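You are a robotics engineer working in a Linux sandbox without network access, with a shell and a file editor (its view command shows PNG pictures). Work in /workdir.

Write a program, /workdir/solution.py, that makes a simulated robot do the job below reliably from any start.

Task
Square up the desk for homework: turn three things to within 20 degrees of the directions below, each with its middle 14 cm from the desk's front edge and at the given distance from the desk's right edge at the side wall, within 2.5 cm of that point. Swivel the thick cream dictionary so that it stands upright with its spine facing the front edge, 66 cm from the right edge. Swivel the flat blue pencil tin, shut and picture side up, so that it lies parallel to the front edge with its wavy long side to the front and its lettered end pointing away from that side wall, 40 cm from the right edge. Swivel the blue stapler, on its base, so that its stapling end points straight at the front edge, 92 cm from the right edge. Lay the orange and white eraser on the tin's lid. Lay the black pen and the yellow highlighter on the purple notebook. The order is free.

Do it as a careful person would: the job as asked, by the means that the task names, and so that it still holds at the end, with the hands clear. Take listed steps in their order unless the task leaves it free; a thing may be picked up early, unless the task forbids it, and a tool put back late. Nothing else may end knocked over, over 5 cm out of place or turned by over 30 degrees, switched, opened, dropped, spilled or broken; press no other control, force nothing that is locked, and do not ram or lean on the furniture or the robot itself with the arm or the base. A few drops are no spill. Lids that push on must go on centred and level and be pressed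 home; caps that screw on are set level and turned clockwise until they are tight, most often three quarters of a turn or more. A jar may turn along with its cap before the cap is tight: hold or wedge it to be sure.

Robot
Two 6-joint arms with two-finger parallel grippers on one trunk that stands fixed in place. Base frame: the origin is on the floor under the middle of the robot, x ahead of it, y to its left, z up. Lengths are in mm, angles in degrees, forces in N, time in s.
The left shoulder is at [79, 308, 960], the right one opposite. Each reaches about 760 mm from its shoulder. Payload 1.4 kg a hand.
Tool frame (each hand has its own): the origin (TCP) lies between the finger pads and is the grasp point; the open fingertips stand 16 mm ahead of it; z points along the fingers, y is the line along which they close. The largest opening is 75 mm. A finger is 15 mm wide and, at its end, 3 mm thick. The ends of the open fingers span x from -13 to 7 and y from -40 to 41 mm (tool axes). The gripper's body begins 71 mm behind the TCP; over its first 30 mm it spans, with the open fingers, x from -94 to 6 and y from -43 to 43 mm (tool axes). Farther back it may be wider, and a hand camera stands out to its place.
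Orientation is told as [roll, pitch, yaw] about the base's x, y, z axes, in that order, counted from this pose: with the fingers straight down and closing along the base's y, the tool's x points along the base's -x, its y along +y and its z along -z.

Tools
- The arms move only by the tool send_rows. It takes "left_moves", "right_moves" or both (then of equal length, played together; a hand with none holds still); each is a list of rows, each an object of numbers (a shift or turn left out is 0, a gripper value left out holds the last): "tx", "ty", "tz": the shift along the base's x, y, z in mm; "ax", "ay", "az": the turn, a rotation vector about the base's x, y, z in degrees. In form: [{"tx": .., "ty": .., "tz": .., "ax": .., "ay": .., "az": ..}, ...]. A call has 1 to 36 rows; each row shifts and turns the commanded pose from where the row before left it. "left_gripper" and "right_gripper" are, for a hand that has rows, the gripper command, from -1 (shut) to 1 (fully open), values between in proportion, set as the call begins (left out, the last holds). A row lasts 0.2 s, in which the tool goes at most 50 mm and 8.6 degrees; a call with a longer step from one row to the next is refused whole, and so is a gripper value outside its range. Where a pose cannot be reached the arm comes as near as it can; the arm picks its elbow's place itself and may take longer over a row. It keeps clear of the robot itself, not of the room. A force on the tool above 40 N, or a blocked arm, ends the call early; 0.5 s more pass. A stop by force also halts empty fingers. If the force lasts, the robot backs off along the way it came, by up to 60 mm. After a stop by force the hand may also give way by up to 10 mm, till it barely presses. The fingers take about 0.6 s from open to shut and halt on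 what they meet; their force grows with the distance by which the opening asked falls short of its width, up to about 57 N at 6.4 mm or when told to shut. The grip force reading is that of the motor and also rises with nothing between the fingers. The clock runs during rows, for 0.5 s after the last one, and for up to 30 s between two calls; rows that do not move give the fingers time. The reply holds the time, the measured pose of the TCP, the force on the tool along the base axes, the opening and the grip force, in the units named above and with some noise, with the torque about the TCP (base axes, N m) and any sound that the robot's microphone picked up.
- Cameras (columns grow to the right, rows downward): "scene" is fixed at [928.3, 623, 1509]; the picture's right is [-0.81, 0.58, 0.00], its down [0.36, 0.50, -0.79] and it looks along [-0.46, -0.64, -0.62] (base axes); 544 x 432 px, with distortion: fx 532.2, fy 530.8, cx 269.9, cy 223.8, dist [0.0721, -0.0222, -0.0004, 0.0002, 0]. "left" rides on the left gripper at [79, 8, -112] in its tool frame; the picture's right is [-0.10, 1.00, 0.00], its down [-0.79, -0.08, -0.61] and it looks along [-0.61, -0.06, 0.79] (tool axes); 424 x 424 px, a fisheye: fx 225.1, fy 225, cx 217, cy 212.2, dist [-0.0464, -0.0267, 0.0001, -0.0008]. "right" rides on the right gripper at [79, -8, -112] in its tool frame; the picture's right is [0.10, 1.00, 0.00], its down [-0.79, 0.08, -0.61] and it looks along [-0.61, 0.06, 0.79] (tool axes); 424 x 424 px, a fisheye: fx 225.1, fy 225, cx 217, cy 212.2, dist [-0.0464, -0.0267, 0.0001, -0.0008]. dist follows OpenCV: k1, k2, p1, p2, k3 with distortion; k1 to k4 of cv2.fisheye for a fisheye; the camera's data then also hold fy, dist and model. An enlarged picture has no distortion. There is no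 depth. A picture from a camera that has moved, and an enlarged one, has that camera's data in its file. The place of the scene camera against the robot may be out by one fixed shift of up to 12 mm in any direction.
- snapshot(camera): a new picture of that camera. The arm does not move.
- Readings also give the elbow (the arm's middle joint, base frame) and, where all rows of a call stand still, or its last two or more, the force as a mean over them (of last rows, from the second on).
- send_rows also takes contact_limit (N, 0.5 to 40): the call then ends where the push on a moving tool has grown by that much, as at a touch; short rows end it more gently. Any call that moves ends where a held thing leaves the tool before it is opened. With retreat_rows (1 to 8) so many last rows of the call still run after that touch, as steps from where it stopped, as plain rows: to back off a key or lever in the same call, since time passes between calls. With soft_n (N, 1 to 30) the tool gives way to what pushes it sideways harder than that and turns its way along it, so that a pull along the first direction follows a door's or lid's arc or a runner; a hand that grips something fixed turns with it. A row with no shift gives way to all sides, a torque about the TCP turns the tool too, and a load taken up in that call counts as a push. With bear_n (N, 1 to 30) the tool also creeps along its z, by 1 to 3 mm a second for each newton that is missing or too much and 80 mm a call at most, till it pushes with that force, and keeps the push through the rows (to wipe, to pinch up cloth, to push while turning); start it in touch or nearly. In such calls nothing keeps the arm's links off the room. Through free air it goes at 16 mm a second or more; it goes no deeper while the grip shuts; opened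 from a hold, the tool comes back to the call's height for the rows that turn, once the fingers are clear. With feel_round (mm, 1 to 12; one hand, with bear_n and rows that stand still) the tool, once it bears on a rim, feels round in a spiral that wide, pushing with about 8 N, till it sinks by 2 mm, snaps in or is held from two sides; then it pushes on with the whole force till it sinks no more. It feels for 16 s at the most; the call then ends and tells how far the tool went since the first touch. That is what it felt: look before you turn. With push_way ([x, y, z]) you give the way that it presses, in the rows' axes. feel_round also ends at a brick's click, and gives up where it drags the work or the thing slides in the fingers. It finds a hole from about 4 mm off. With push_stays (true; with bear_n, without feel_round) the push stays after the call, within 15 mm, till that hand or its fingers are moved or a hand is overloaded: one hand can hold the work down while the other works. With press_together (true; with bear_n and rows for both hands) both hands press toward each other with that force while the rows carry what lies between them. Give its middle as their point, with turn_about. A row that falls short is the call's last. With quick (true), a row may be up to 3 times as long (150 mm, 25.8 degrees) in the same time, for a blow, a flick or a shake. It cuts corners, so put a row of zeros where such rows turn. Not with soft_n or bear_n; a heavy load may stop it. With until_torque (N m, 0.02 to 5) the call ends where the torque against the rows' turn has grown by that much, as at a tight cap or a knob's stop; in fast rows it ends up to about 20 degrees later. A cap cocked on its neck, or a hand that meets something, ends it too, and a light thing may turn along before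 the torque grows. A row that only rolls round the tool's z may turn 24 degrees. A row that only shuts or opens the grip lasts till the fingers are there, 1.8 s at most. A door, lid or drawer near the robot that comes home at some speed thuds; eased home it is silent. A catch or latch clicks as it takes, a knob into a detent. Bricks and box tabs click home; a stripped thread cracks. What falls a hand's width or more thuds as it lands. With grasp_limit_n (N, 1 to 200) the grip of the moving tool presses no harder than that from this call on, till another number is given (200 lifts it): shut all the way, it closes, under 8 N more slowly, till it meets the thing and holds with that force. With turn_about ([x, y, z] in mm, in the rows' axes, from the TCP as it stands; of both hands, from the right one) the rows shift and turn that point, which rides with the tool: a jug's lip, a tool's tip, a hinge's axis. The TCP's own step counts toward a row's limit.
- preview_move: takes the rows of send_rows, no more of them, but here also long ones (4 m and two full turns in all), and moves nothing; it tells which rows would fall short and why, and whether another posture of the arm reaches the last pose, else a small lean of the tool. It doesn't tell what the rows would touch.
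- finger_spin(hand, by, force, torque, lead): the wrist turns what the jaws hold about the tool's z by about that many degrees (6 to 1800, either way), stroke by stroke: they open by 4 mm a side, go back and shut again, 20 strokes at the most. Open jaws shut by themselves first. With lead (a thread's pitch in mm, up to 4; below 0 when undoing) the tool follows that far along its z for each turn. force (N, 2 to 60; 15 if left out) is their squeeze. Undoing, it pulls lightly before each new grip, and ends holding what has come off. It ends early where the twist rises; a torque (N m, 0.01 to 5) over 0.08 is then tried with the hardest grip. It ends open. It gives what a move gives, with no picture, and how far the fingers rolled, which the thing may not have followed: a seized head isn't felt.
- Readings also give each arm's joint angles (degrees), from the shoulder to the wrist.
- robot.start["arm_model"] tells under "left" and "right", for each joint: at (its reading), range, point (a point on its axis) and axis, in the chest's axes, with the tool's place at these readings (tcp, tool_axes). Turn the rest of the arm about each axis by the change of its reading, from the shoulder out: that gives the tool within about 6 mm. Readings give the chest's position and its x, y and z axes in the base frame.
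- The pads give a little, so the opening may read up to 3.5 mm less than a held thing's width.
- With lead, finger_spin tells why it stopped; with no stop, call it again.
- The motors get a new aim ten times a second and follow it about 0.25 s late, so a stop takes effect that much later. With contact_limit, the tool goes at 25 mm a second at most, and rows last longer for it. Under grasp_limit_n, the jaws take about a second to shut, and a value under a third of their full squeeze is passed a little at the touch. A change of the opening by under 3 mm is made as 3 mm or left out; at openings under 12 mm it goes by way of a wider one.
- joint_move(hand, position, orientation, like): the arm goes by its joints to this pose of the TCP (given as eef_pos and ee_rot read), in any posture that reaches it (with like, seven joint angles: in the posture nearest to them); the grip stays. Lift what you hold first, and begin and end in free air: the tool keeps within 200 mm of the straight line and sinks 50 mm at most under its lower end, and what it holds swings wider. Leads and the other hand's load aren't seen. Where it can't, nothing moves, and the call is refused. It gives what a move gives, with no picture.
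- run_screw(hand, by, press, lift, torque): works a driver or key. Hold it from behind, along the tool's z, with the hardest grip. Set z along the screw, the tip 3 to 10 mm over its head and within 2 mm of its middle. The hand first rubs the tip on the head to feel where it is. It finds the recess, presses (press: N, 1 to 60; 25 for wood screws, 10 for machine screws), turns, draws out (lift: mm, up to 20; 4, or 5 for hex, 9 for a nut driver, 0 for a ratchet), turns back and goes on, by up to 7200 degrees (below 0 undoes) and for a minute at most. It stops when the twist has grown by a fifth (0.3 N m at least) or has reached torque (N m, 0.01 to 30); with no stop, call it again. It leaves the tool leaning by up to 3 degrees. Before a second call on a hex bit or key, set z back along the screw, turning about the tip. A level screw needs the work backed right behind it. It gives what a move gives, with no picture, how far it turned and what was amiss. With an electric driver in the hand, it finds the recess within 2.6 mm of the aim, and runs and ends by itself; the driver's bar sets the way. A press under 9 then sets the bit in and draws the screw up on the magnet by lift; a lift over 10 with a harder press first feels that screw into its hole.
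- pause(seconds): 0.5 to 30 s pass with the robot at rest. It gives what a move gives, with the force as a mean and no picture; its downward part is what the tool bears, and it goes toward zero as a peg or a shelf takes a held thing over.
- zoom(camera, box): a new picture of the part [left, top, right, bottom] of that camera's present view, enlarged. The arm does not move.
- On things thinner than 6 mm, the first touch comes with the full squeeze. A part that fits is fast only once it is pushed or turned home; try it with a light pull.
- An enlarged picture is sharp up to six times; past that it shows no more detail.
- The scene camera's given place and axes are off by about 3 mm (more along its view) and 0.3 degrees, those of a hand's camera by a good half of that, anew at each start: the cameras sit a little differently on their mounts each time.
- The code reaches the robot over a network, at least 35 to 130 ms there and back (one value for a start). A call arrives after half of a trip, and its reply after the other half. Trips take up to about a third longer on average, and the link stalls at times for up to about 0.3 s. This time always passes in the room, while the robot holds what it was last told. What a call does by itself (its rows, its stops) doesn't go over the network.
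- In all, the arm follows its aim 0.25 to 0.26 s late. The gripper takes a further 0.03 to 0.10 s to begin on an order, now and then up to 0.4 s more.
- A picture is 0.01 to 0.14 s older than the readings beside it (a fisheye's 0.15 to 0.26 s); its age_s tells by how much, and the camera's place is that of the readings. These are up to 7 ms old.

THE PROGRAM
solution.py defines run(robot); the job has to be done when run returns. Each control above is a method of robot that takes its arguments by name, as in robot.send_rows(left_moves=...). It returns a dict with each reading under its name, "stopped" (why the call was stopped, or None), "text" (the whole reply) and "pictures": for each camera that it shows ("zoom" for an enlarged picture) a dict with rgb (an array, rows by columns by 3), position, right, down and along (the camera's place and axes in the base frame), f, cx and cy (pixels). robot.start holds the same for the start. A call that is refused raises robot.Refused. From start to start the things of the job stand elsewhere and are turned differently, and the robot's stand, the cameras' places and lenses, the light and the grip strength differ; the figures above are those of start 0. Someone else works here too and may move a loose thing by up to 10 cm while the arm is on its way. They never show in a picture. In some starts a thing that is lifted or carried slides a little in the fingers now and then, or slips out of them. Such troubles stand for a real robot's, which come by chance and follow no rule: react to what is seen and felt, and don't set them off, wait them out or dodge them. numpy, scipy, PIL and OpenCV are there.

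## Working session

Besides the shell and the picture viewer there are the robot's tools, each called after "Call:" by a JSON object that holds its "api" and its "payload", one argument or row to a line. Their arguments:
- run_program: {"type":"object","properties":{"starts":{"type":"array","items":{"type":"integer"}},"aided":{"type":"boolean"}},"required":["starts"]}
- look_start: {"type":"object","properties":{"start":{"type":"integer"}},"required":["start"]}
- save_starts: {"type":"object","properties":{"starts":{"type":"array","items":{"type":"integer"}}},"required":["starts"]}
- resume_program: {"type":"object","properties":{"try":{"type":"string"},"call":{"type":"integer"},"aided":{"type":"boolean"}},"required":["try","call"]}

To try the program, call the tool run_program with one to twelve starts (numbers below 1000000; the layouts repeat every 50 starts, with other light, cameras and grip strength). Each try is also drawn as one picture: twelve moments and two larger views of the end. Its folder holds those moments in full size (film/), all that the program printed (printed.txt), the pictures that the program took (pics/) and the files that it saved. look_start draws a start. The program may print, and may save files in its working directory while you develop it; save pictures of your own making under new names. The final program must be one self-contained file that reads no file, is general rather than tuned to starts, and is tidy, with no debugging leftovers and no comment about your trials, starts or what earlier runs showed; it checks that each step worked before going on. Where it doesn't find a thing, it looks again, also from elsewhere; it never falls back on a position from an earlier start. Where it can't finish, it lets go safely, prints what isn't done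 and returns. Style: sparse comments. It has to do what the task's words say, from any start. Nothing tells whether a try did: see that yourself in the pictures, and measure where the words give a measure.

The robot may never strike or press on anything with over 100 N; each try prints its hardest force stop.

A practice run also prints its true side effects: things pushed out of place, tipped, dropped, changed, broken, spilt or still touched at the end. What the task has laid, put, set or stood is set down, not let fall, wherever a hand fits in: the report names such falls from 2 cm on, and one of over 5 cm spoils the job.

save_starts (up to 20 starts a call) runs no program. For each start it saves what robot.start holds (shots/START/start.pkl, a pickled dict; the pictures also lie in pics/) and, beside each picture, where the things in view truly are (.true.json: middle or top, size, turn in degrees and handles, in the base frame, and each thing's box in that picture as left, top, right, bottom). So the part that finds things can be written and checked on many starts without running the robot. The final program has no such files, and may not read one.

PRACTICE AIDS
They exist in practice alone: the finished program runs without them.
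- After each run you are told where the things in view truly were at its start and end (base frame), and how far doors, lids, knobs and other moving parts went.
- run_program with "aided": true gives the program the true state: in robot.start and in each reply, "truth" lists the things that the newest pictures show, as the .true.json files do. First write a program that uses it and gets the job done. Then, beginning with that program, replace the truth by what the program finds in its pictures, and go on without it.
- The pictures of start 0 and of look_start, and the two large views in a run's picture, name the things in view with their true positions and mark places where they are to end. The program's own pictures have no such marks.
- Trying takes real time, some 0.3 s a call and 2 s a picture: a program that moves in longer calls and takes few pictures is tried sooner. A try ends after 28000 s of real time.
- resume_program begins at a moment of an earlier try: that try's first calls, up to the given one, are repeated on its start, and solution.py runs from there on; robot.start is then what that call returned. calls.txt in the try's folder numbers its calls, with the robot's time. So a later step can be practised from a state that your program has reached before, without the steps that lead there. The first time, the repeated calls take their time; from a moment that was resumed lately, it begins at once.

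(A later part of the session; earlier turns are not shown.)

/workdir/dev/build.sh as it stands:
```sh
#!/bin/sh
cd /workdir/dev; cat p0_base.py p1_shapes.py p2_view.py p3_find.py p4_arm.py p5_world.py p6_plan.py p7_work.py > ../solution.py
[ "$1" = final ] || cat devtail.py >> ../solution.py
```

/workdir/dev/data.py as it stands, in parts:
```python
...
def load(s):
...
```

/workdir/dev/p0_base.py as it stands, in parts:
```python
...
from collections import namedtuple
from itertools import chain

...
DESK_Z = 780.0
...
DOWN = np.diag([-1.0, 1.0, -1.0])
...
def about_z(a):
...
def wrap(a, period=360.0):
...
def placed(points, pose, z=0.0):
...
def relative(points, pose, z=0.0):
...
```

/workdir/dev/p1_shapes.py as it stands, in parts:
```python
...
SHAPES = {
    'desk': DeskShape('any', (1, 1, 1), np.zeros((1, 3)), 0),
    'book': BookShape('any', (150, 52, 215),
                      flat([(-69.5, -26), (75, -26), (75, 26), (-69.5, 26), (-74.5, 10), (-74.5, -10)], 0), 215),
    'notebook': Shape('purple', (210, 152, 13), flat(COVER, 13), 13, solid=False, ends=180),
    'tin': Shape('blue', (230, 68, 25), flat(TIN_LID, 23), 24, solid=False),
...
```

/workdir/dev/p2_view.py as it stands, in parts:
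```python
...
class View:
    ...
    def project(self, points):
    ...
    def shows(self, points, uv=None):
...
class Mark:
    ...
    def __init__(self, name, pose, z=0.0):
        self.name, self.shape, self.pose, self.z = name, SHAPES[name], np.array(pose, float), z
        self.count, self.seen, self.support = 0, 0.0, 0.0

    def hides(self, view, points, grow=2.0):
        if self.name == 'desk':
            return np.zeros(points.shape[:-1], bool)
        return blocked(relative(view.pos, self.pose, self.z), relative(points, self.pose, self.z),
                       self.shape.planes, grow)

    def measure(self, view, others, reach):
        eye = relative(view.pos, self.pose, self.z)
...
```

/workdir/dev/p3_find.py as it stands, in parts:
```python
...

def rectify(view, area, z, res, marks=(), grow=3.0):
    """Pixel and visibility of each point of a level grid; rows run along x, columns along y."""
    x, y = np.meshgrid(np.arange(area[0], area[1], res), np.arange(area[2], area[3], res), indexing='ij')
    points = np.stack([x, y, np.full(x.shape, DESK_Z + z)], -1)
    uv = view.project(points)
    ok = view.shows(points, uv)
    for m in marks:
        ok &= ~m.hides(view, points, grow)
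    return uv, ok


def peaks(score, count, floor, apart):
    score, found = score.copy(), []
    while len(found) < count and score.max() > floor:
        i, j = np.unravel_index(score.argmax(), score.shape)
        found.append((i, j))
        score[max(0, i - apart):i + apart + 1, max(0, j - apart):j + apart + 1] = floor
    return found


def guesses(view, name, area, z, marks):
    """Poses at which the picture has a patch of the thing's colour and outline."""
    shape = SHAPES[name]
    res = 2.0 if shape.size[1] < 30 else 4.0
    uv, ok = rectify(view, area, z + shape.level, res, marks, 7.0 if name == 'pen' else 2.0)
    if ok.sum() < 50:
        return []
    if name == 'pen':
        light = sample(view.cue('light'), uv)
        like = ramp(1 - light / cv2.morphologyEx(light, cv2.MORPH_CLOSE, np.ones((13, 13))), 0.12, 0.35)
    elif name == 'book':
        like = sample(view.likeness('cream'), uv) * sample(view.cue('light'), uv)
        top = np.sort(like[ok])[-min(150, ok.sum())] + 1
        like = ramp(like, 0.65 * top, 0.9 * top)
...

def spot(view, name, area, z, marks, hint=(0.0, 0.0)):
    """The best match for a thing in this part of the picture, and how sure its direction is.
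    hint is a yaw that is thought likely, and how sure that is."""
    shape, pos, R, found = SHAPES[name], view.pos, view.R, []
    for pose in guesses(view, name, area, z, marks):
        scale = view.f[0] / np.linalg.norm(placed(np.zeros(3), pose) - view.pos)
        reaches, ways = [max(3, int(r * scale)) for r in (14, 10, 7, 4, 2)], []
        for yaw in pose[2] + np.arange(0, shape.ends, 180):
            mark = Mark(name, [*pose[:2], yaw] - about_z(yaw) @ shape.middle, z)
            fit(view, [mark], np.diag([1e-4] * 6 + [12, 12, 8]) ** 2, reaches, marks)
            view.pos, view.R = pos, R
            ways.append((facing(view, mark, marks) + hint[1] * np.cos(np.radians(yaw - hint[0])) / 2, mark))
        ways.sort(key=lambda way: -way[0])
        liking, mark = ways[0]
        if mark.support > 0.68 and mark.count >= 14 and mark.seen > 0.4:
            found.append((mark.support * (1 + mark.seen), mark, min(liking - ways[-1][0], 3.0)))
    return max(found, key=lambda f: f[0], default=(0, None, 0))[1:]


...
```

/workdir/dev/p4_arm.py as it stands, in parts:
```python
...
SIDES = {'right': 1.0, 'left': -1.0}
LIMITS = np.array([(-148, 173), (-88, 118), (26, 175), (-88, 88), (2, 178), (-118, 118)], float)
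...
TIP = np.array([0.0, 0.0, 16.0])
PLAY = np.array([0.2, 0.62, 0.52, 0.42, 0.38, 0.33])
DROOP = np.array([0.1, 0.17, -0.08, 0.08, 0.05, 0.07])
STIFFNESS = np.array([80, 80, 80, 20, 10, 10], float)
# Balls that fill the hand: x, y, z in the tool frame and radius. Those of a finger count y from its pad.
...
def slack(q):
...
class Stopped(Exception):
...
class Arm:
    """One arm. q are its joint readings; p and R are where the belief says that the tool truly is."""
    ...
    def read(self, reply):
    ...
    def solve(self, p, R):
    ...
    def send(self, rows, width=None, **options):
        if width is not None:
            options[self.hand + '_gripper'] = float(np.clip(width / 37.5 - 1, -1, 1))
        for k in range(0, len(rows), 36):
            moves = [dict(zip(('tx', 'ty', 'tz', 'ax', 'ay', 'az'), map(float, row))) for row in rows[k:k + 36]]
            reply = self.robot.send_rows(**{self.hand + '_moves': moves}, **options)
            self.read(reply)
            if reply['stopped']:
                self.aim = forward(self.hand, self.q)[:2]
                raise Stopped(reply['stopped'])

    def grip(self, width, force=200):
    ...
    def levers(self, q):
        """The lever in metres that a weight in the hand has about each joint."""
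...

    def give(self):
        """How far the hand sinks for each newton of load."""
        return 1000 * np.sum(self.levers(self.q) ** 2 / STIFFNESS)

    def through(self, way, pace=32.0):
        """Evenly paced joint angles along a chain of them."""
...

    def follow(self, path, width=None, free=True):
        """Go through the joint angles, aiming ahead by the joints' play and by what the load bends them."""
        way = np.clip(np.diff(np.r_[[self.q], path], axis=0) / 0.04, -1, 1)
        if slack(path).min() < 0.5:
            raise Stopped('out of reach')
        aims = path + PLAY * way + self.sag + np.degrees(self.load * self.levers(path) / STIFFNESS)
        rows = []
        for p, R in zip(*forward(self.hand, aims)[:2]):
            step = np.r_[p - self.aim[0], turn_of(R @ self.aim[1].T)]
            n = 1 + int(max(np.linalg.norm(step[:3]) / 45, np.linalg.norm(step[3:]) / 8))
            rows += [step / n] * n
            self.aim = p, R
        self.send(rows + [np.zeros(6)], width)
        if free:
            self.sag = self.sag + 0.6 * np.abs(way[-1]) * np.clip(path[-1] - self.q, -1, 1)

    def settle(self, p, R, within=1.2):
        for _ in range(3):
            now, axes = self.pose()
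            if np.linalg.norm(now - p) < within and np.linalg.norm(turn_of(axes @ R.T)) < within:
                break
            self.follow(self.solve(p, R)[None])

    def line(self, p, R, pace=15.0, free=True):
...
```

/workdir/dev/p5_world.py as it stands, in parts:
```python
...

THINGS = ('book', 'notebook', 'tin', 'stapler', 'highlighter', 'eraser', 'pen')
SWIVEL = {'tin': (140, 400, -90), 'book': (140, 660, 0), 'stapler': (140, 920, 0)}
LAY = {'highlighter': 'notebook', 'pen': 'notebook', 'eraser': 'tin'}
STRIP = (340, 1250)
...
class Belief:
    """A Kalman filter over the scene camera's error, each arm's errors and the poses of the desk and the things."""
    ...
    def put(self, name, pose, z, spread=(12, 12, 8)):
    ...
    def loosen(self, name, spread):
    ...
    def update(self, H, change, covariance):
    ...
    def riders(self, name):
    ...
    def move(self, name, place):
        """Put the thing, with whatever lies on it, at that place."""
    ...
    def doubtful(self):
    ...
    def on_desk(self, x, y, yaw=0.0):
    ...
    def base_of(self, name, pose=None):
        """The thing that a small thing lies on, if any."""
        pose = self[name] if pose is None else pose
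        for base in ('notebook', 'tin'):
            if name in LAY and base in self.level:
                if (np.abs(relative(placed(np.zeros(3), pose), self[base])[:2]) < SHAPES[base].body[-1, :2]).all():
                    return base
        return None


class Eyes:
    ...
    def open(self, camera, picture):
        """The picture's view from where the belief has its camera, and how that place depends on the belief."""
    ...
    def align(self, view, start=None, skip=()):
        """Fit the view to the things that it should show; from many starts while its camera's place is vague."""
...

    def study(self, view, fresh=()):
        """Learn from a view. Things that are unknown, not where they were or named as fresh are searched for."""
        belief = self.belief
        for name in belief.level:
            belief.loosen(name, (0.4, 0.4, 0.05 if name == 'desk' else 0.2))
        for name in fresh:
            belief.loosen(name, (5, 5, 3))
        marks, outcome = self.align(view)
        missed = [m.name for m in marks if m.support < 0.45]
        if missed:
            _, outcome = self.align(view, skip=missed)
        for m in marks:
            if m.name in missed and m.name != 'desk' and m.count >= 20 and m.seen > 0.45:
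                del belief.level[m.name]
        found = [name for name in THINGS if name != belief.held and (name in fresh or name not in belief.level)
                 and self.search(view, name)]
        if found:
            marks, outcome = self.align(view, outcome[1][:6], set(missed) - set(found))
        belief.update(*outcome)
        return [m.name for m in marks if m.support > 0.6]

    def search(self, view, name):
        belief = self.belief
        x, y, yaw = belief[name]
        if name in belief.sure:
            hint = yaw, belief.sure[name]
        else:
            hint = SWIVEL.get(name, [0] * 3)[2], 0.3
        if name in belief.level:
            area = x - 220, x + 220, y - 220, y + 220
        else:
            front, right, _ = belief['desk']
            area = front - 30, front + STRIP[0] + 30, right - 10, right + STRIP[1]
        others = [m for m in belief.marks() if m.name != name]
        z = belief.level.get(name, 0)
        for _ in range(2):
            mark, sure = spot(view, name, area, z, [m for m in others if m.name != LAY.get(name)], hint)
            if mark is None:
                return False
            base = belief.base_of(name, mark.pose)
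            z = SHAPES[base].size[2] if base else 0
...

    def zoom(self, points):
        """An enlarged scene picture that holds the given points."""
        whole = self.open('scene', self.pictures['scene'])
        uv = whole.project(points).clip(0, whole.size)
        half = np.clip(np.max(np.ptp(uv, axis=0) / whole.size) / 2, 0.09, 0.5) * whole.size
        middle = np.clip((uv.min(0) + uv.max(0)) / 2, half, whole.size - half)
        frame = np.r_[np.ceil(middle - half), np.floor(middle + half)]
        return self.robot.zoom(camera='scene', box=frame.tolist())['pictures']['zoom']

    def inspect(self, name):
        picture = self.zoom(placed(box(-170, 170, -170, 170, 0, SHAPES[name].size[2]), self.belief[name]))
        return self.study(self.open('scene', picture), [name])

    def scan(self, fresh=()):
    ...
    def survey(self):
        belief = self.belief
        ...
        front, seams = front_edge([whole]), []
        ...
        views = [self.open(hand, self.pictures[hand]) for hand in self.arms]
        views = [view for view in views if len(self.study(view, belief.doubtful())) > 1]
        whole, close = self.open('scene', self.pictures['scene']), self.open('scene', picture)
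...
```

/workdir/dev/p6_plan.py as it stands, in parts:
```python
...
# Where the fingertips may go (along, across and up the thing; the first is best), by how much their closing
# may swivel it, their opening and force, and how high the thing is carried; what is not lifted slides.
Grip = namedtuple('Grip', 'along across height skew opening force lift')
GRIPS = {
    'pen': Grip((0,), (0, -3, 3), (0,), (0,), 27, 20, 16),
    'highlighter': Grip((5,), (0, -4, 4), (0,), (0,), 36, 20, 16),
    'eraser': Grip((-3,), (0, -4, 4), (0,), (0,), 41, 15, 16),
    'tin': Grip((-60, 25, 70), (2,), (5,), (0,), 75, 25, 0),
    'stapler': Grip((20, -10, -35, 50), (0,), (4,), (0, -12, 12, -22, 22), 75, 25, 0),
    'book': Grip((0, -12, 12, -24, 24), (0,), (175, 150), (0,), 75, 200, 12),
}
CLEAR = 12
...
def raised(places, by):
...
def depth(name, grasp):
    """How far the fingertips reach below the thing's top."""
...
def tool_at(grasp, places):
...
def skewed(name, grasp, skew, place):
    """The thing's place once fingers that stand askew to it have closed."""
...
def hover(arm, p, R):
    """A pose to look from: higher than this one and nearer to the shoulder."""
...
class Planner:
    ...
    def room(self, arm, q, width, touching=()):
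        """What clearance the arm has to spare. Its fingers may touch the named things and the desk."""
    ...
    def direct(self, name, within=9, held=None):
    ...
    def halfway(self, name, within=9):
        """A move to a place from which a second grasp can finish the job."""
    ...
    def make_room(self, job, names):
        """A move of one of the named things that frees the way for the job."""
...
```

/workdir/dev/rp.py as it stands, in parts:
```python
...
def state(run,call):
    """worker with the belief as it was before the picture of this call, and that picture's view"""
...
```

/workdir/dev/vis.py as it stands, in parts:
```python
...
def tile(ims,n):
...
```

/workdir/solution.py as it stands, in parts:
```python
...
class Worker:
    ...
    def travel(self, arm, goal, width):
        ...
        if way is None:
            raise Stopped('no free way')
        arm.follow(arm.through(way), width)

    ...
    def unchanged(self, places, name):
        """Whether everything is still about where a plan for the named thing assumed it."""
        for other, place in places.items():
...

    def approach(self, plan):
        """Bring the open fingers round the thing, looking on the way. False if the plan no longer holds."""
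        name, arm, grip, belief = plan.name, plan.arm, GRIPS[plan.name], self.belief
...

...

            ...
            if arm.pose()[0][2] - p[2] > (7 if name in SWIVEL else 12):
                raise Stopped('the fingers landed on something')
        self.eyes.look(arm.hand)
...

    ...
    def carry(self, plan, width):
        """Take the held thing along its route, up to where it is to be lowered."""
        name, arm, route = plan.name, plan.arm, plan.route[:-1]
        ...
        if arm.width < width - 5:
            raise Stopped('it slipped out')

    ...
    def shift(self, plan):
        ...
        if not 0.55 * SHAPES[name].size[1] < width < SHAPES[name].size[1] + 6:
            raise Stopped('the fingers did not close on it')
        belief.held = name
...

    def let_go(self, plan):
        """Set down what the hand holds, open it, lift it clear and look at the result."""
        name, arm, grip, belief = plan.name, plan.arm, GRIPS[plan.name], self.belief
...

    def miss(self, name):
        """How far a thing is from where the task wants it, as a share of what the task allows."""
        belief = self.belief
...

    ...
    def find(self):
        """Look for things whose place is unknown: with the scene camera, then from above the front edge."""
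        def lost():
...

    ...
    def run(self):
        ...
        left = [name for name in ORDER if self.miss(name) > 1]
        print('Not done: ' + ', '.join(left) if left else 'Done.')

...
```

View /workdir/v/m.png

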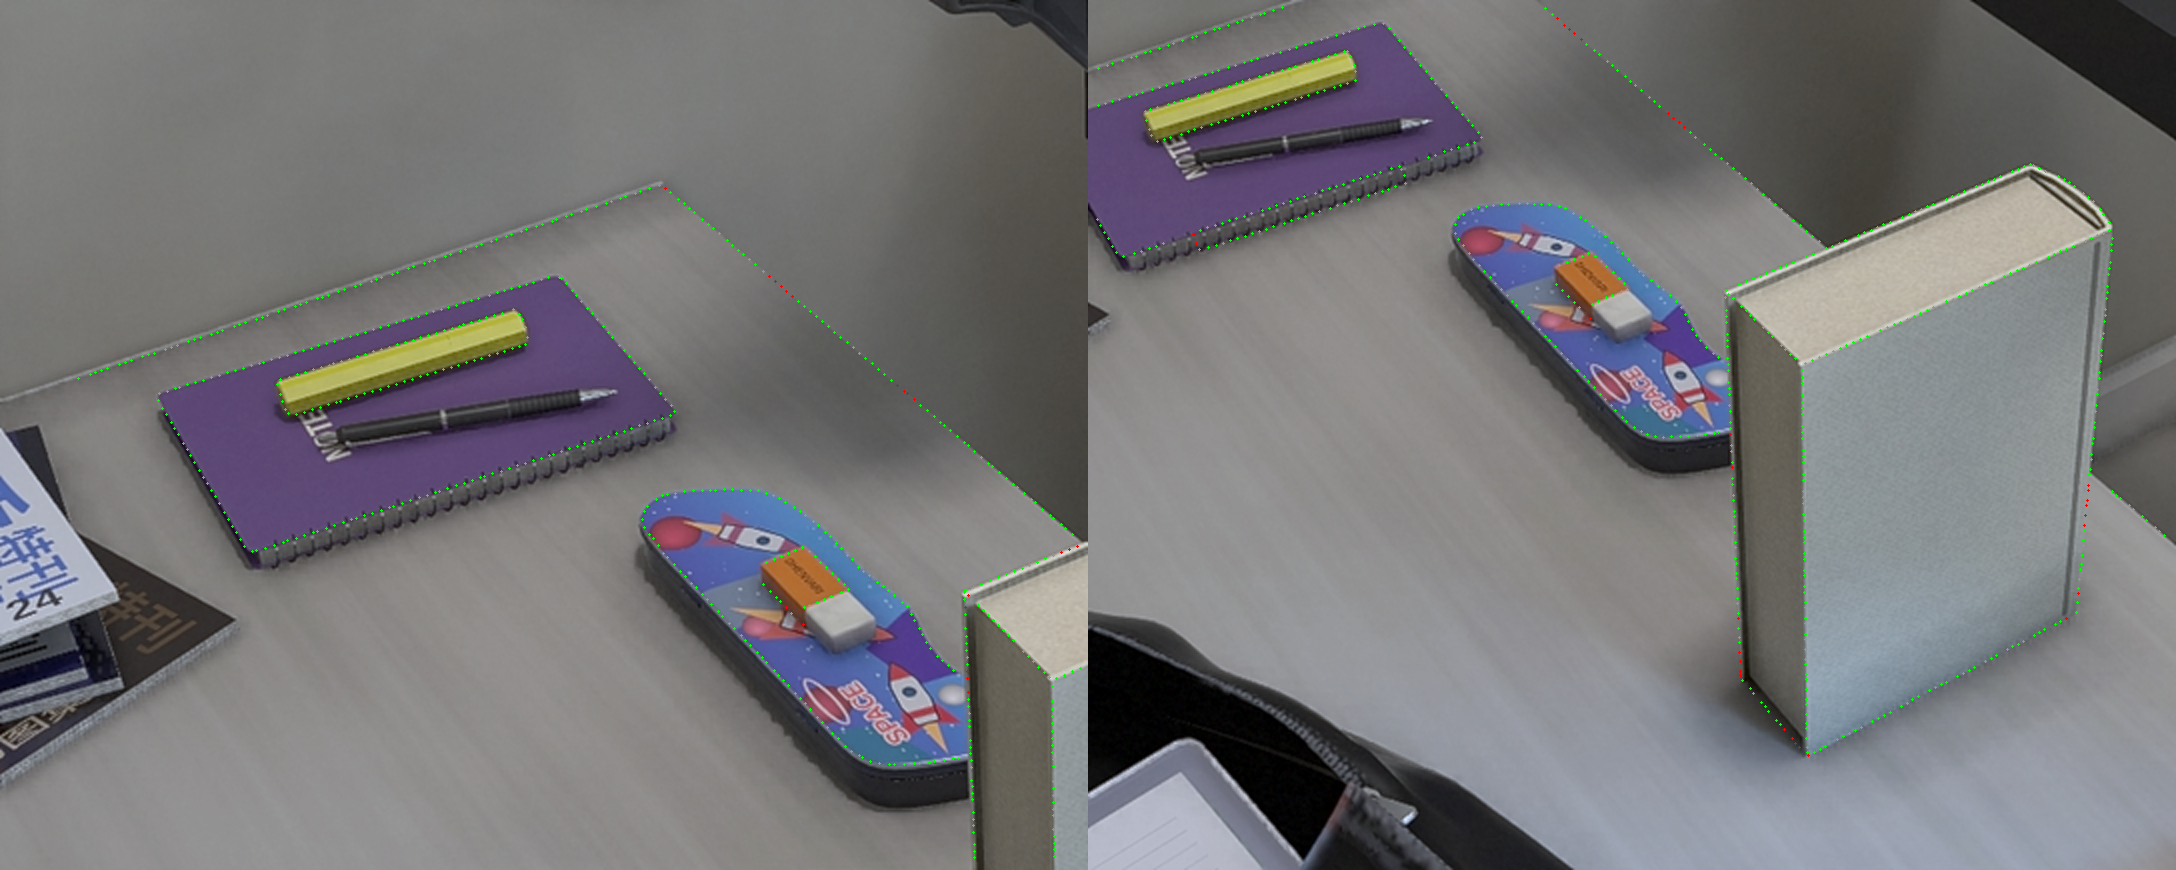

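```bash
cd /workdir/dev; cp -r /workdir/dev /workdir/dev_bak1 2>/dev/null; python3 - <<'E'
import re
def sub(f,a,b):
    s=open(f).read(); assert s.count(a)==1,(f,a,s.count(a)); open(f,'w').write(s.replace(a,b))
# ---- view
sub('p2_view.py',"""        self.count, self.seen, self.support = 0, 0.0, 0.0

    def hides""","""        self.count, self.seen, self.support = 0, 0.0, 0.0

    def worth(self):
        return self.support * (1 + self.seen)

    def covers(self, points, inset=0.0):
        return (np.abs(relative(points, self.pose)[..., :2]) < self.shape.body[-1, :2] - inset).all(-1)

    def hides""")
# ---- find
s=open('p3_find.py').read()
a=s.index('def rectify'); b=s.index('def peaks')
s=s[:a]+s[b:]
open('p3_find.py','w').write(s)
sub('p3_find.py','''def guesses(view, name, area, z, marks):
    """Poses at which the picture has a patch of the thing's colour and outline."""
    shape = SHAPES[name]
    res = 2.0 if shape.size[1] < 30 else 4.0
    uv, ok = rectify(view, area, z + shape.level, res, marks, 7.0 if name == 'pen' else 2.0)
''','''def guesses(view, name, area, base, marks):
    """Poses on the desk, or on base, at which the picture has a patch of the thing's colour and outline."""
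    shape = SHAPES[name]
    res = 2.0 if shape.size[1] < 30 else 4.0
    x, y = np.meshgrid(np.arange(area[0], area[1], res), np.arange(area[2], area[3], res), indexing='ij')
    points = np.stack([x, y, np.full(x.shape, DESK_Z + shape.level + height_of(base))], -1)
    uv = view.project(points)
    ok = view.shows(points, uv)
    for m in marks:
        ok &= m.covers(points, 8) if m is base else ~m.hides(view, points, 7 if name == 'pen' else 2)
''')
sub('p3_find.py','''def peaks(''','''def height_of(base):
    return base.shape.size[2] if base else 0


def peaks(''')
sub('p3_find.py','''def spot(view, name, area, z, marks, hint=(0.0, 0.0)):
    """The best match for a thing in this part of the picture, and how sure its direction is.
    hint is a yaw that is thought likely, and how sure that is."""
    shape, pos, R, found = SHAPES[name], view.pos, view.R, []
    for pose in guesses(view, name, area, z, marks):''','''def spot(view, name, area, base, marks, hint):
    """Matches for a thing in this part of the picture, each with how sure its direction is.
    hint is a yaw that is thought likely, and how sure that is."""
    shape, pos, R, found = SHAPES[name], view.pos, view.R, []
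    for pose in guesses(view, name, area, base, marks):''')
sub('p3_find.py',"about_z(yaw) @ shape.middle, z)","about_z(yaw) @ shape.middle, height_of(base))")
sub('p3_find.py','''            found.append((mark.support * (1 + mark.seen), mark, min(liking - ways[-1][0], 3.0)))
    return max(found, key=lambda f: f[0], default=(0, None, 0))[1:]''','''            found.append((mark, min(liking - ways[-1][0], 3.0)))
    return found''')
# ---- world
s=open('p5_world.py').read()
a=s.index('    def study('); b=s.index('    def zoom(')
s=s[:a]+'''    def study(self, view, fresh=()):
        """Learn from a view; search it for things that are unknown, not where they were or named as fresh.
        Returns the things that it shows and those that it should show but does not."""
        belief = self.belief
        for name in belief.level:
            belief.loosen(name, (0.4, 0.4, 0.05 if name == 'desk' else 0.2))
        for name in fresh:
            belief.loosen(name, (5, 5, 3))
        marks, outcome = self.align(view)
        tracked, weak = {m.name: m for m in marks}, {m.name for m in marks if m.support < 0.55}
        if weak:
            marks, outcome = self.align(view, skip=weak)
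        gone = {m.name for m in tracked.values() if m.support < 0.4 and m.count >= 20 and m.seen > 0.45}
        found = {name for name in THINGS if name != belief.held and (name in {*fresh, *gone} or name not in belief.level)
                 and self.search(view, name, tracked.get(name))}
        if found:
            marks, outcome = self.align(view, outcome[1][:6], weak - found)
        belief.update(*outcome)
        gone -= {'desk', *found}
        for name in () if view.tool else gone:
            del belief.level[name]
        return [m.name for m in marks if m.support > 0.6], gone

    def search(self, view, name, tracked):
        """Whether the view shows the thing elsewhere than tracked has it; the belief then takes that place."""
        belief, shape = self.belief, SHAPES[name]
        x, y, yaw = belief[name]
        hint = (yaw, belief.sure[name]) if name in belief.sure else (SWIVEL.get(name, [0] * 3)[2], 0.3)
        front, right, _ = belief['desk']
        area = front - 30, front + STRIP[0] + 30, right - 10, right + STRIP[1]
        if name in belief.level:
            area = np.clip([x - 220, x + 220, y - 220, y + 220], [area[0]] * 2 + [area[2]] * 2, np.inf)
        others = [m for m in belief.marks() if m.name != name]
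        bases = [None] + [m for m in others if name in belief.sure and m.name in (LAY.get(name), belief.base_of(name))]
        found = [match for base in bases for match in spot(view, name, area, base, others, hint)]
        if not found:
            return False
        mark, sure = max(found, key=lambda match: match[0].worth())
        if tracked:
            same = np.linalg.norm(placed(shape.middle, mark.pose) - placed(shape.middle, tracked.pose)) < 15
            if same:
                belief.sure[name] = sure
            end_for_end = same and abs(wrap(mark.pose[2] - yaw, shape.ends)) > 90
            if not end_for_end and tracked.worth() > (0.88 if same else 0.97) * mark.worth():
                return False
        belief.put(name, mark.pose, mark.z)
        belief.sure[name] = sure
        return True

    def look(self, hand, fresh=()):
        """Look with the hand; the scene camera is asked about whatever the hand's camera misses."""
        seen, gone = self.study(self.open(hand, self.robot.snapshot(camera=hand)['pictures'][hand]), fresh)
        for name in THINGS:
            if name in self.belief.level and name not in seen and name in {*gone, *fresh}:
                seen += self.inspect(name)
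        return seen

'''+s[b:]
open('p5_world.py','w').write(s)
sub('p5_world.py',"return self.study(self.open('scene', picture), [name])","return self.study(self.open('scene', picture), [name])[0]")
sub('p5_world.py',"len(self.study(view, belief.doubtful())) > 1","len(self.study(view, belief.doubtful())[0]) > 1")
sub('p5_world.py','''        pose = self[name] if pose is None else pose
        for base in ('notebook', 'tin'):
            if name in LAY and base in self.level:
                if (np.abs(relative(placed(np.zeros(3), pose), self[base])[:2]) < SHAPES[base].body[-1, :2]).all():
                    return base
        return None''','''        middle = placed(np.zeros(3), self[name] if pose is None else pose)
        return next((m.name for m in self.marks() if name in LAY and m.name in LAY.values() and m.covers(middle)), None)''')
# ---- arm
sub('p4_arm.py',"STIFFNESS = np.array([80, 80, 80, 20, 10, 10], float)","STIFFNESS = np.array([80, 80, 80, 10, 10, 10], float)")
sub('p4_arm.py','''    def give(self):
        """How far the hand sinks for each newton of load."""
        return 1000 * np.sum(self.levers(self.q) ** 2 / STIFFNESS)

''','')
sub('p4_arm.py','''    def follow(self, path, width=None, free=True):
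        """Go through the joint angles, aiming ahead by the joints' play and by what the load bends them."""
        way = np.clip(np.diff(np.r_[[self.q], path], axis=0) / 0.04, -1, 1)
        if slack(path).min() < 0.5:
            raise Stopped('out of reach')
        aims = path + PLAY * way + self.sag + np.degrees(self.load * self.levers(path) / STIFFNESS)
        rows = []
''','''    def follow(self, path, width=None, free=True, load=None):
        """Go through the joint angles, aiming ahead by the joints' play and by what the load bends them."""
        way = np.clip(np.diff(np.r_[[self.q], path], axis=0) / 0.04, -1, 1)
        loads = np.linspace(self.load, self.load if load is None else load, len(path) + 1)[1:, None]
        aims = path + PLAY * way + self.sag + np.degrees(loads * self.levers(path) / STIFFNESS)
        aims = np.clip(aims, LIMITS[:, 0], LIMITS[:, 1])
        self.load, rows = loads[-1, 0], []
''')
sub('p4_arm.py','''    def settle(''','''    def bear(self, load):
        """Take up that many newtons of a held thing's weight, on the spot."""
        if load != self.load:
            self.follow(np.tile(self.q, (6, 1)), free=False, load=load)

    def settle(''')
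# ---- plan
sub('p6_plan.py',"""# may swivel it, their opening and force, and how high the thing is carried; what is not lifted slides.
Grip = namedtuple('Grip', 'along across height skew opening force lift')""","""# may swivel it, their opening and force, and how high the thing is carried. What is not lifted slides,
# with so many newtons of its weight taken off the desk.
Grip = namedtuple('Grip', 'along across height skew opening force lift relief', defaults=(0, 0))""")
sub('p6_plan.py',"75, 25, 0),\n    'stapler'","75, 25),\n    'stapler'")
sub('p6_plan.py',"75, 25, 0),\n    'book'","75, 25),\n    'book'")
sub('p6_plan.py',"75, 200, 12),","75, 200, relief=8.5),")
E
cat > p7_work.py <<'E'


# ---------------------------------------------------------------- doing the job

ORDER = ('highlighter', 'pen', 'tin', 'eraser', 'book', 'stapler')


class Worker:
    def __init__(self, robot):
        self.belief = Belief()
        self.arms = {hand: Arm(robot, hand, self.belief) for hand in SIDES}
        self.eyes = Eyes(robot, self.belief, self.arms)
        self.planner = Planner(self.belief, self.arms)
        self.moves, self.tries = dict.fromkeys(THINGS, 0), dict.fromkeys(THINGS, 0)

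    def travel(self, arm, goal, width=None):
        way = self.planner.way(arm, arm.q, goal, max(width or 0, arm.width))
        if way is None:
            raise Stopped('no free way')
        arm.follow(arm.through(way), width)

    def rest(self, but=None):
        for arm in self.arms.values():
            if arm is not but and np.abs(arm.q - arm.home).max() > 3:
                self.travel(arm, arm.home)

    def unchanged(self, places, name):
        """Whether everything is still about where a plan for the named thing assumed it."""
        for other, place in places.items():
            if other not in self.belief.level:
                return False
            off = self.belief.place(other) - place
            size = max(np.hypot(*off[:2]), abs(wrap(off[2], 360 if other == name else 180)))
            if size > (12 if other == name else 20) + 2 * self.tries[name]:
                return False
        return True

    def approach(self, plan):
        """Bring the open fingers round the thing, looking on the way. False if the plan no longer holds."""
        name, arm, grip, belief = plan.name, plan.arm, GRIPS[plan.name], self.belief
        places = {other: belief.place(other) for other in THINGS if other in belief.level}
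        top = depth(name, plan.grasp)

        def tool(lift):
            return tool_at(plan.grasp, raised(skewed(name, plan.grasp, plan.skew, belief.place(name)), lift))

        def confirmed():
            if name not in self.eyes.look(arm.hand, [name]):
                belief.level.pop(name, None)
            elif SHAPES[name].ends == 180:
                belief.x[belief.index[name][2]] = places[name][2] + wrap(belief[name][2] - places[name][2], 180)
            return self.unchanged(places, name)

        self.rest(but=arm)
        self.travel(arm, arm.solve(*hover(arm, *tool(top + CLEAR))), grip.opening)
        if not confirmed():
            return False
        arm.line(*tool(top + CLEAR))
        if not confirmed():
            return False
        arm.settle(*tool(top + CLEAR))
        for lift in (top - 12, 0) if name in SWIVEL else (-5,):
            p, R = tool(lift)
            arm.line(p, R, 8, free=False)
            if arm.pose()[0][2] - p[2] > (7 if name in SWIVEL else 12):
                raise Stopped('the fingers landed on something')
        self.eyes.look(arm.hand)
        return self.unchanged(places, name)

    def held_place(self, plan):
        p, R = plan.arm.pose()
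        axes = R @ plan.grasp[1].T
        at = p - axes @ plan.grasp[0]
        return np.array([at[0], at[1], np.degrees(np.arctan2(axes[1, 0], axes[0, 0])), 0.0])

    def carry(self, plan):
        """Take the held thing along its route, up to where it is to be lowered."""
        arm, lift, route = plan.arm, GRIPS[plan.name].lift, plan.route[1:-1]
        way = np.r_[[arm.q], arm.solve(*tool_at(plan.grasp, route))]
        if lift:
            arm.follow(arm.through(way[:2], 10), free=False)
        arm.follow(arm.through(way[1:], 16 if lift else 9), free=False)
        aim = route[-1]
        for _ in range(0 if lift else 3):
            short = route[-1] - self.held_place(plan)
            short[2] = wrap(short[2])
            if not 3 < np.abs(short).max() < 30:
                break
            aim = aim + 0.9 * short
            arm.line(*tool_at(plan.grasp, aim), 3, free=False)

    def shift(self, plan):
        name, arm, grip, belief = plan.name, plan.arm, GRIPS[plan.name], self.belief
        arm.grip(0, grip.force)
        width = arm.width
        if not 0.55 * SHAPES[name].size[1] < width < SHAPES[name].size[1] + 6:
            raise Stopped('the fingers did not close on it')
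        belief.held = name
        belief.move(name, skewed(name, plan.grasp, plan.skew, belief.place(name)))
        base = belief.base_of(name, plan.route[-1, :3])
        route = self.planner.route(arm, name, plan.grasp, belief.place(name), plan.route[-1], base)
        plan = plan if route is None else plan._replace(route=route)
        arm.bear(grip.relief)
        for _ in range(3):
            try:
                self.carry(plan)
            finally:
                belief.move(name, self.held_place(plan))
            if arm.width < width - 5:
                raise Stopped('it slipped out')
            if not base:
                return
            target = {base: belief.place(base)}
            self.eyes.look(arm.hand, [base])
            if base not in belief.level:
                self.eyes.scan()
            if base not in belief.level or self.unchanged(target, name):
                return
            plan = self.planner.direct(name, held=plan)
            if plan is None:
                return

    def let_go(self, plan):
        """Set down what the hand holds, open it, lift it clear and look at the result."""
        name, arm, grip, belief = plan.name, plan.arm, GRIPS[plan.name], self.belief
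        if belief.held:
            place = self.held_place(plan)
            base = belief.base_of(name, place[:3])
            place[3] = SHAPES[base].size[2] if base else 0
            belief.move(name, place)
            for moved in (name, *belief.riders(name)):
                belief.put(moved, belief[moved], belief.level[moved], (5, 5, 4))
            with suppress(Stopped):
                arm.bear(0)
                if grip.lift and arm.width > 0.4 * SHAPES[name].size[1]:
                    arm.line(*tool_at(plan.grasp, raised(place, -4)), 5, free=False)
        belief.held, arm.load = None, 0.0
        for _ in range(2):
            with suppress(Stopped):
                if arm.width < grip.opening - 4:
                    arm.grip(grip.opening)
        p, R = arm.pose()
        clear = DESK_Z + belief.level.get(name, 0) + SHAPES[name].size[2] + CLEAR - (R @ TIP)[2]
        if p[2] < clear + 20:
            p[2] = max(p[2], clear)
            arm.line(p, R, 10)
            q = arm.solve(*hover(arm, p, R))
            if slack(q) > 2 and self.planner.room(arm, q, arm.width) > 0:
                arm.line(*hover(arm, p, R), 20)
            self.eyes.look(arm.hand, [name])

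    def miss(self, name):
        """How far a thing is from where the task wants it, as a share of what the task allows."""
        belief = self.belief
        if name not in belief.level or LAY.get(name, name) not in belief.level:
            return np.inf
        if name in LAY:
            base = SHAPES[LAY[name]]
            off = np.abs(relative(placed(np.zeros(3), belief[name]), belief[LAY[name]])[:2])
            return (off / (base.body[-1, :2] - 8)).max() if belief.level[name] else np.inf
        off = belief[name] - belief.on_desk(*SWIVEL[name])
        return max(np.hypot(*off[:2]) / 25, abs(wrap(off[2])) / 20)

    def undone(self):
        return [name for name in ORDER
                if self.miss(name) > (0.85 if name in LAY else min(0.4 + 0.12 * self.moves[name], 0.9))]

    def choose(self):
        known = [name for name in ORDER if name in self.belief.level and LAY.get(name, name) in self.belief.level]
        jobs = sorted((name for name in self.undone() if name in known and self.tries[name] < 9),
                      key=lambda name: self.tries[name] // 3)
        movable = jobs + [name for name in known if name not in jobs]
        planner, awkward = self.planner, []
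        for plan in filter(None, map(planner.direct, jobs)):
            if plan.cost < 6:
                return plan
            awkward.append(plan)
        others = chain(map(planner.halfway, jobs), (planner.direct(name, 18) for name in jobs),
                       (planner.halfway(name, 18) for name in jobs), (planner.make_room(name, movable) for name in jobs))
        return min(awkward, key=lambda plan: plan.cost) if awkward else next(filter(None, others), None)

    def find(self):
        """Look for things whose place is unknown: with the scene camera, then from above the front edge."""
        def lost():
            return any(name not in self.belief.level for name in THINGS)

        if lost():
            self.rest()
            self.eyes.scan()
        for hand, y in (('right', 480), ('right', 220), ('left', 700), ('left', 1000)):
            arm = self.arms[hand]
            q = arm.solve(np.r_[self.belief.on_desk(20, y)[:2], 1050], DOWN)
            if lost() and slack(q) > 4 and self.planner.room(arm, q, 75) > 10:
                self.rest(but=arm)
                self.travel(arm, q, 75)
                self.eyes.look(hand)

    def step(self):
        """Do one move. False if a fresh look at the whole desk leaves none to do."""
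        self.find()
        plan = self.choose()
        if plan is None:
            self.rest()
            self.eyes.scan(ORDER)
            self.find()
            plan = self.choose()
        if plan is None:
            return False
        self.tries[plan.name] += 1
        try:
            if self.approach(plan):
                self.shift(plan)
                self.moves[plan.name] += 1
        finally:
            self.let_go(plan)
        return True

    def run(self):
        self.eyes.survey()
        for _ in range(40):
            try:
                if not self.step():
                    break
            except Stopped as trouble:
                print('Interrupted:', trouble)
        with suppress(Stopped):
            self.rest()
        left = [name for name in ORDER if self.miss(name) > 1]
        print('Not done: ' + ', '.join(left) if left else 'Done.')


def run(robot):
    Worker(robot).run()
E
python3 - <<'E'
def sub(f,a,b):
    s=open(f).read(); assert s.count(a)==1,(f,a,s.count(a)); open(f,'w').write(s.replace(a,b))
sub('p0_base.py',"from itertools import chain","from contextlib import suppress\nfrom itertools import chain")
sub('p4_arm.py','''            reply = self.robot.send_rows(**{self.hand + '_moves': moves}, **options)
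            self.read(reply)
''','''            try:
                reply = self.robot.send_rows(**{self.hand + '_moves': moves}, **options)
            except self.robot.Refused as refusal:
                reply = {**self.robot.pause(seconds=0.5), 'stopped': str(refusal)}
            self.read(reply)
''')
sub('t14.py','w.fixes','w.moves')
E
./build.sh; python3 - <<'E'
from rp import *
for c in (213,):
    w,view,log,views=state('../runs/008_start0',c)
    print(w.eyes.study(view,ORDER), w.belief.place('pen'))
for c in (71,73,112,119,121,143,145,162):
    w,view,log,views=state('../runs/008_start0',c)
    print(c,w.belief.place('book'),w.eyes.study(view,['book']), w.belief.place('book'))
E
python3 t9.py
```

```text
(['desk', 'notebook', 'tin', 'highlighter', 'eraser', 'pen', 'book'], set()) [ 558.3 -382.2  158.6   13. ]
71 [556.6  83.1  44.5   0. ] (['book'], set()) [560.3  86.2  44.4   0. ]
73 [551.9  89.1  52.1   0. ] (['book'], set()) [555.5  90.8  51.1   0. ]
112 [557.9  83.9  44.4   0. ] (['book'], set()) [559.6  84.1  45.2   0. ]
119 [556.9  83.6  44.7   0. ] (['book'], set()) [558.3  85.6  44.6   0. ]
121 [548.3  89.7  53.2   0. ] (['book'], set()) [552.5  92.1  52.9   0. ]
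143 [557.   83.8  44.7   0. ] (['book'], set()) [556.1  83.9  45.8   0. ]
145 [548.8  89.2  52.4   0. ] (['book'], set()) [552.2  92.3  52.9   0. ]
162 [556.3  87.3  45.9   0. ] (['book', 'stapler'], set()) [558.3  85.1  44.2   0. ]
   right (['notebook', 'tin', 'stapler', 'highlighter', 'pen'], set())   left (['book', 'notebook', 'tin', 'highlighter', 'eraser'], set())
 10 shift [ 4.5 -4.8] missing [] {'tin': [-1, -3, 0], 'stap': [-3, -3, 0]} {'eras': 0.5}
   right (['book', 'notebook', 'tin', 'highlighter', 'pen', 'eraser'], set())   left (['book', 'notebook', 'tin', 'stapler', 'eraser'], set())
 101 shift [ -4.3 -11.1] missing [] {'desk': [2, 16, 0], 'note': [0, 6, 0], 'pen': [-1, -7, -1]} {}
   right (['book', 'notebook', 'tin', 'highlighter', 'pen', 'eraser'], set())   left (['book', 'notebook', 'tin', 'stapler', 'highlighter', 'eraser'], set())
 107 shift [ 2.4 -9.2] missing [] {'desk': [2, 3, 0], 'book': [-4, -3, 0], 'note': [2, 4, 0], 'stap': [-3, -1, 0], 'pen': [1, -4, 1]} {'book': 1.35}
   right (['notebook', 'tin', 'stapler', 'highlighter', 'pen'], set())   left (['book', 'notebook', 'tin', 'highlighter', 'eraser'], set())
 116 shift [-0.3  5.2] missing [] {'note': [0, 4, 0], 'pen': [1, -12, 0]} {}
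   right (['book', 'notebook', 'tin', 'highlighter', 'pen'], set())   left (['book', 'notebook', 'tin', 'stapler', 'highlighter', 'eraser'], set())
 13 shift [-5.5 -4.7] missing [] {'desk': [-2, 4, -1], 'book': [5, -2, -1], 'stap': [7, -3, 0]} {}
   right (['book', 'notebook', 'tin', 'highlighter', 'pen', 'eraser'], set())   left (['book', 'notebook', 'tin', 'stapler', 'eraser'], set())
 17 shift [ 0.4 -8.4] missing [] {'desk': [1, 4, 0]} {'stap': 1.01}
   right (['notebook', 'tin', 'stapler', 'highlighter', 'pen', 'eraser'], set())   left (['book', 'notebook', 'tin', 'eraser'], set())
 19 shift [-5.5 -7. ] missing [] {'desk': [-2, 4, 0], 'stap': [3, 0, -1], 'eras': [3, -1, -3]} {'eras': 1.13}
   right (['notebook', 'tin', 'stapler', 'highlighter', 'pen', 'eraser'], set())   left (['notebook', 'tin', 'stapler', 'highlighter', 'pen', 'eraser'], set())
 3 shift [-2.5 14.1] missing [] {'desk': [2, 3, 0], 'note': [1, 4, 0], 'stap': [-3, -4, 0], 'pen': [3, 5, 1]} {}
   right (['book', 'notebook', 'tin', 'stapler', 'highlighter', 'pen'], set())   left (['book', 'notebook', 'tin', 'highlighter'], set())
 56 shift [ 2.  -0.2] missing [] {'desk': [1, 3, 0]} {}
   right (['book', 'notebook', 'tin', 'stapler', 'highlighter', 'pen'], set())   left (['book', 'notebook', 'tin', 'highlighter'], set())
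 6 shift [ 2.1 -5.7] missing [] {'desk': [1, 3, 0]} {}
```

```bash
cd /workdir/dev; python3 t14.py 0 3 4 8; python3 t9.py 101
```

```text
0 high:r20(1), pen:r15(2), tin:r15(3), eras:r20(1), book:r60(3)+, stap:l15(0)  1
3 high:r25(2), eras:r30(1)+, book:r65(4)+, stap:l20(1), pen:r25(9), tin:r20(4) miss1.2, tin:r30(2)  2
4 high:r25(1), pen:r30(3), eras:r30(3)+, book:r65(4)+, stap:l45s22(9), tin:l35(3) miss2.3+++, tin:r30(1)  2
8 high:r25(1), stap:l30(2), pen:r35(7), tin:r15(4) miss1.2, tin:r30(2), book:r50(7) miss1.3+, book:l40(1), eras:r40(3)  2
scene (['desk', 'book', 'notebook', 'tin', 'stapler', 'highlighter', 'pen'], set())
scene (['desk', 'notebook', 'tin', 'highlighter', 'pen'], set())
scene (['desk', 'book', 'tin', 'highlighter'], set())
scene (['desk', 'book', 'stapler', 'eraser'], set())
scene (['book', 'stapler'], set())
right (['book', 'notebook', 'tin', 'highlighter', 'pen', 'eraser'], set())
left (['book', 'notebook', 'tin', 'stapler', 'eraser'], set())
scene (['desk', 'book', 'notebook', 'tin', 'stapler', 'highlighter', 'pen', 'eraser'], set())
scene (['notebook', 'highlighter', 'pen'], set())

 101 shift [ -4.3 -11.1] missing [] {'desk': [2, 16, 0], 'note': [0, 6, 0], 'pen': [-1, -7, -1]} {}
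```

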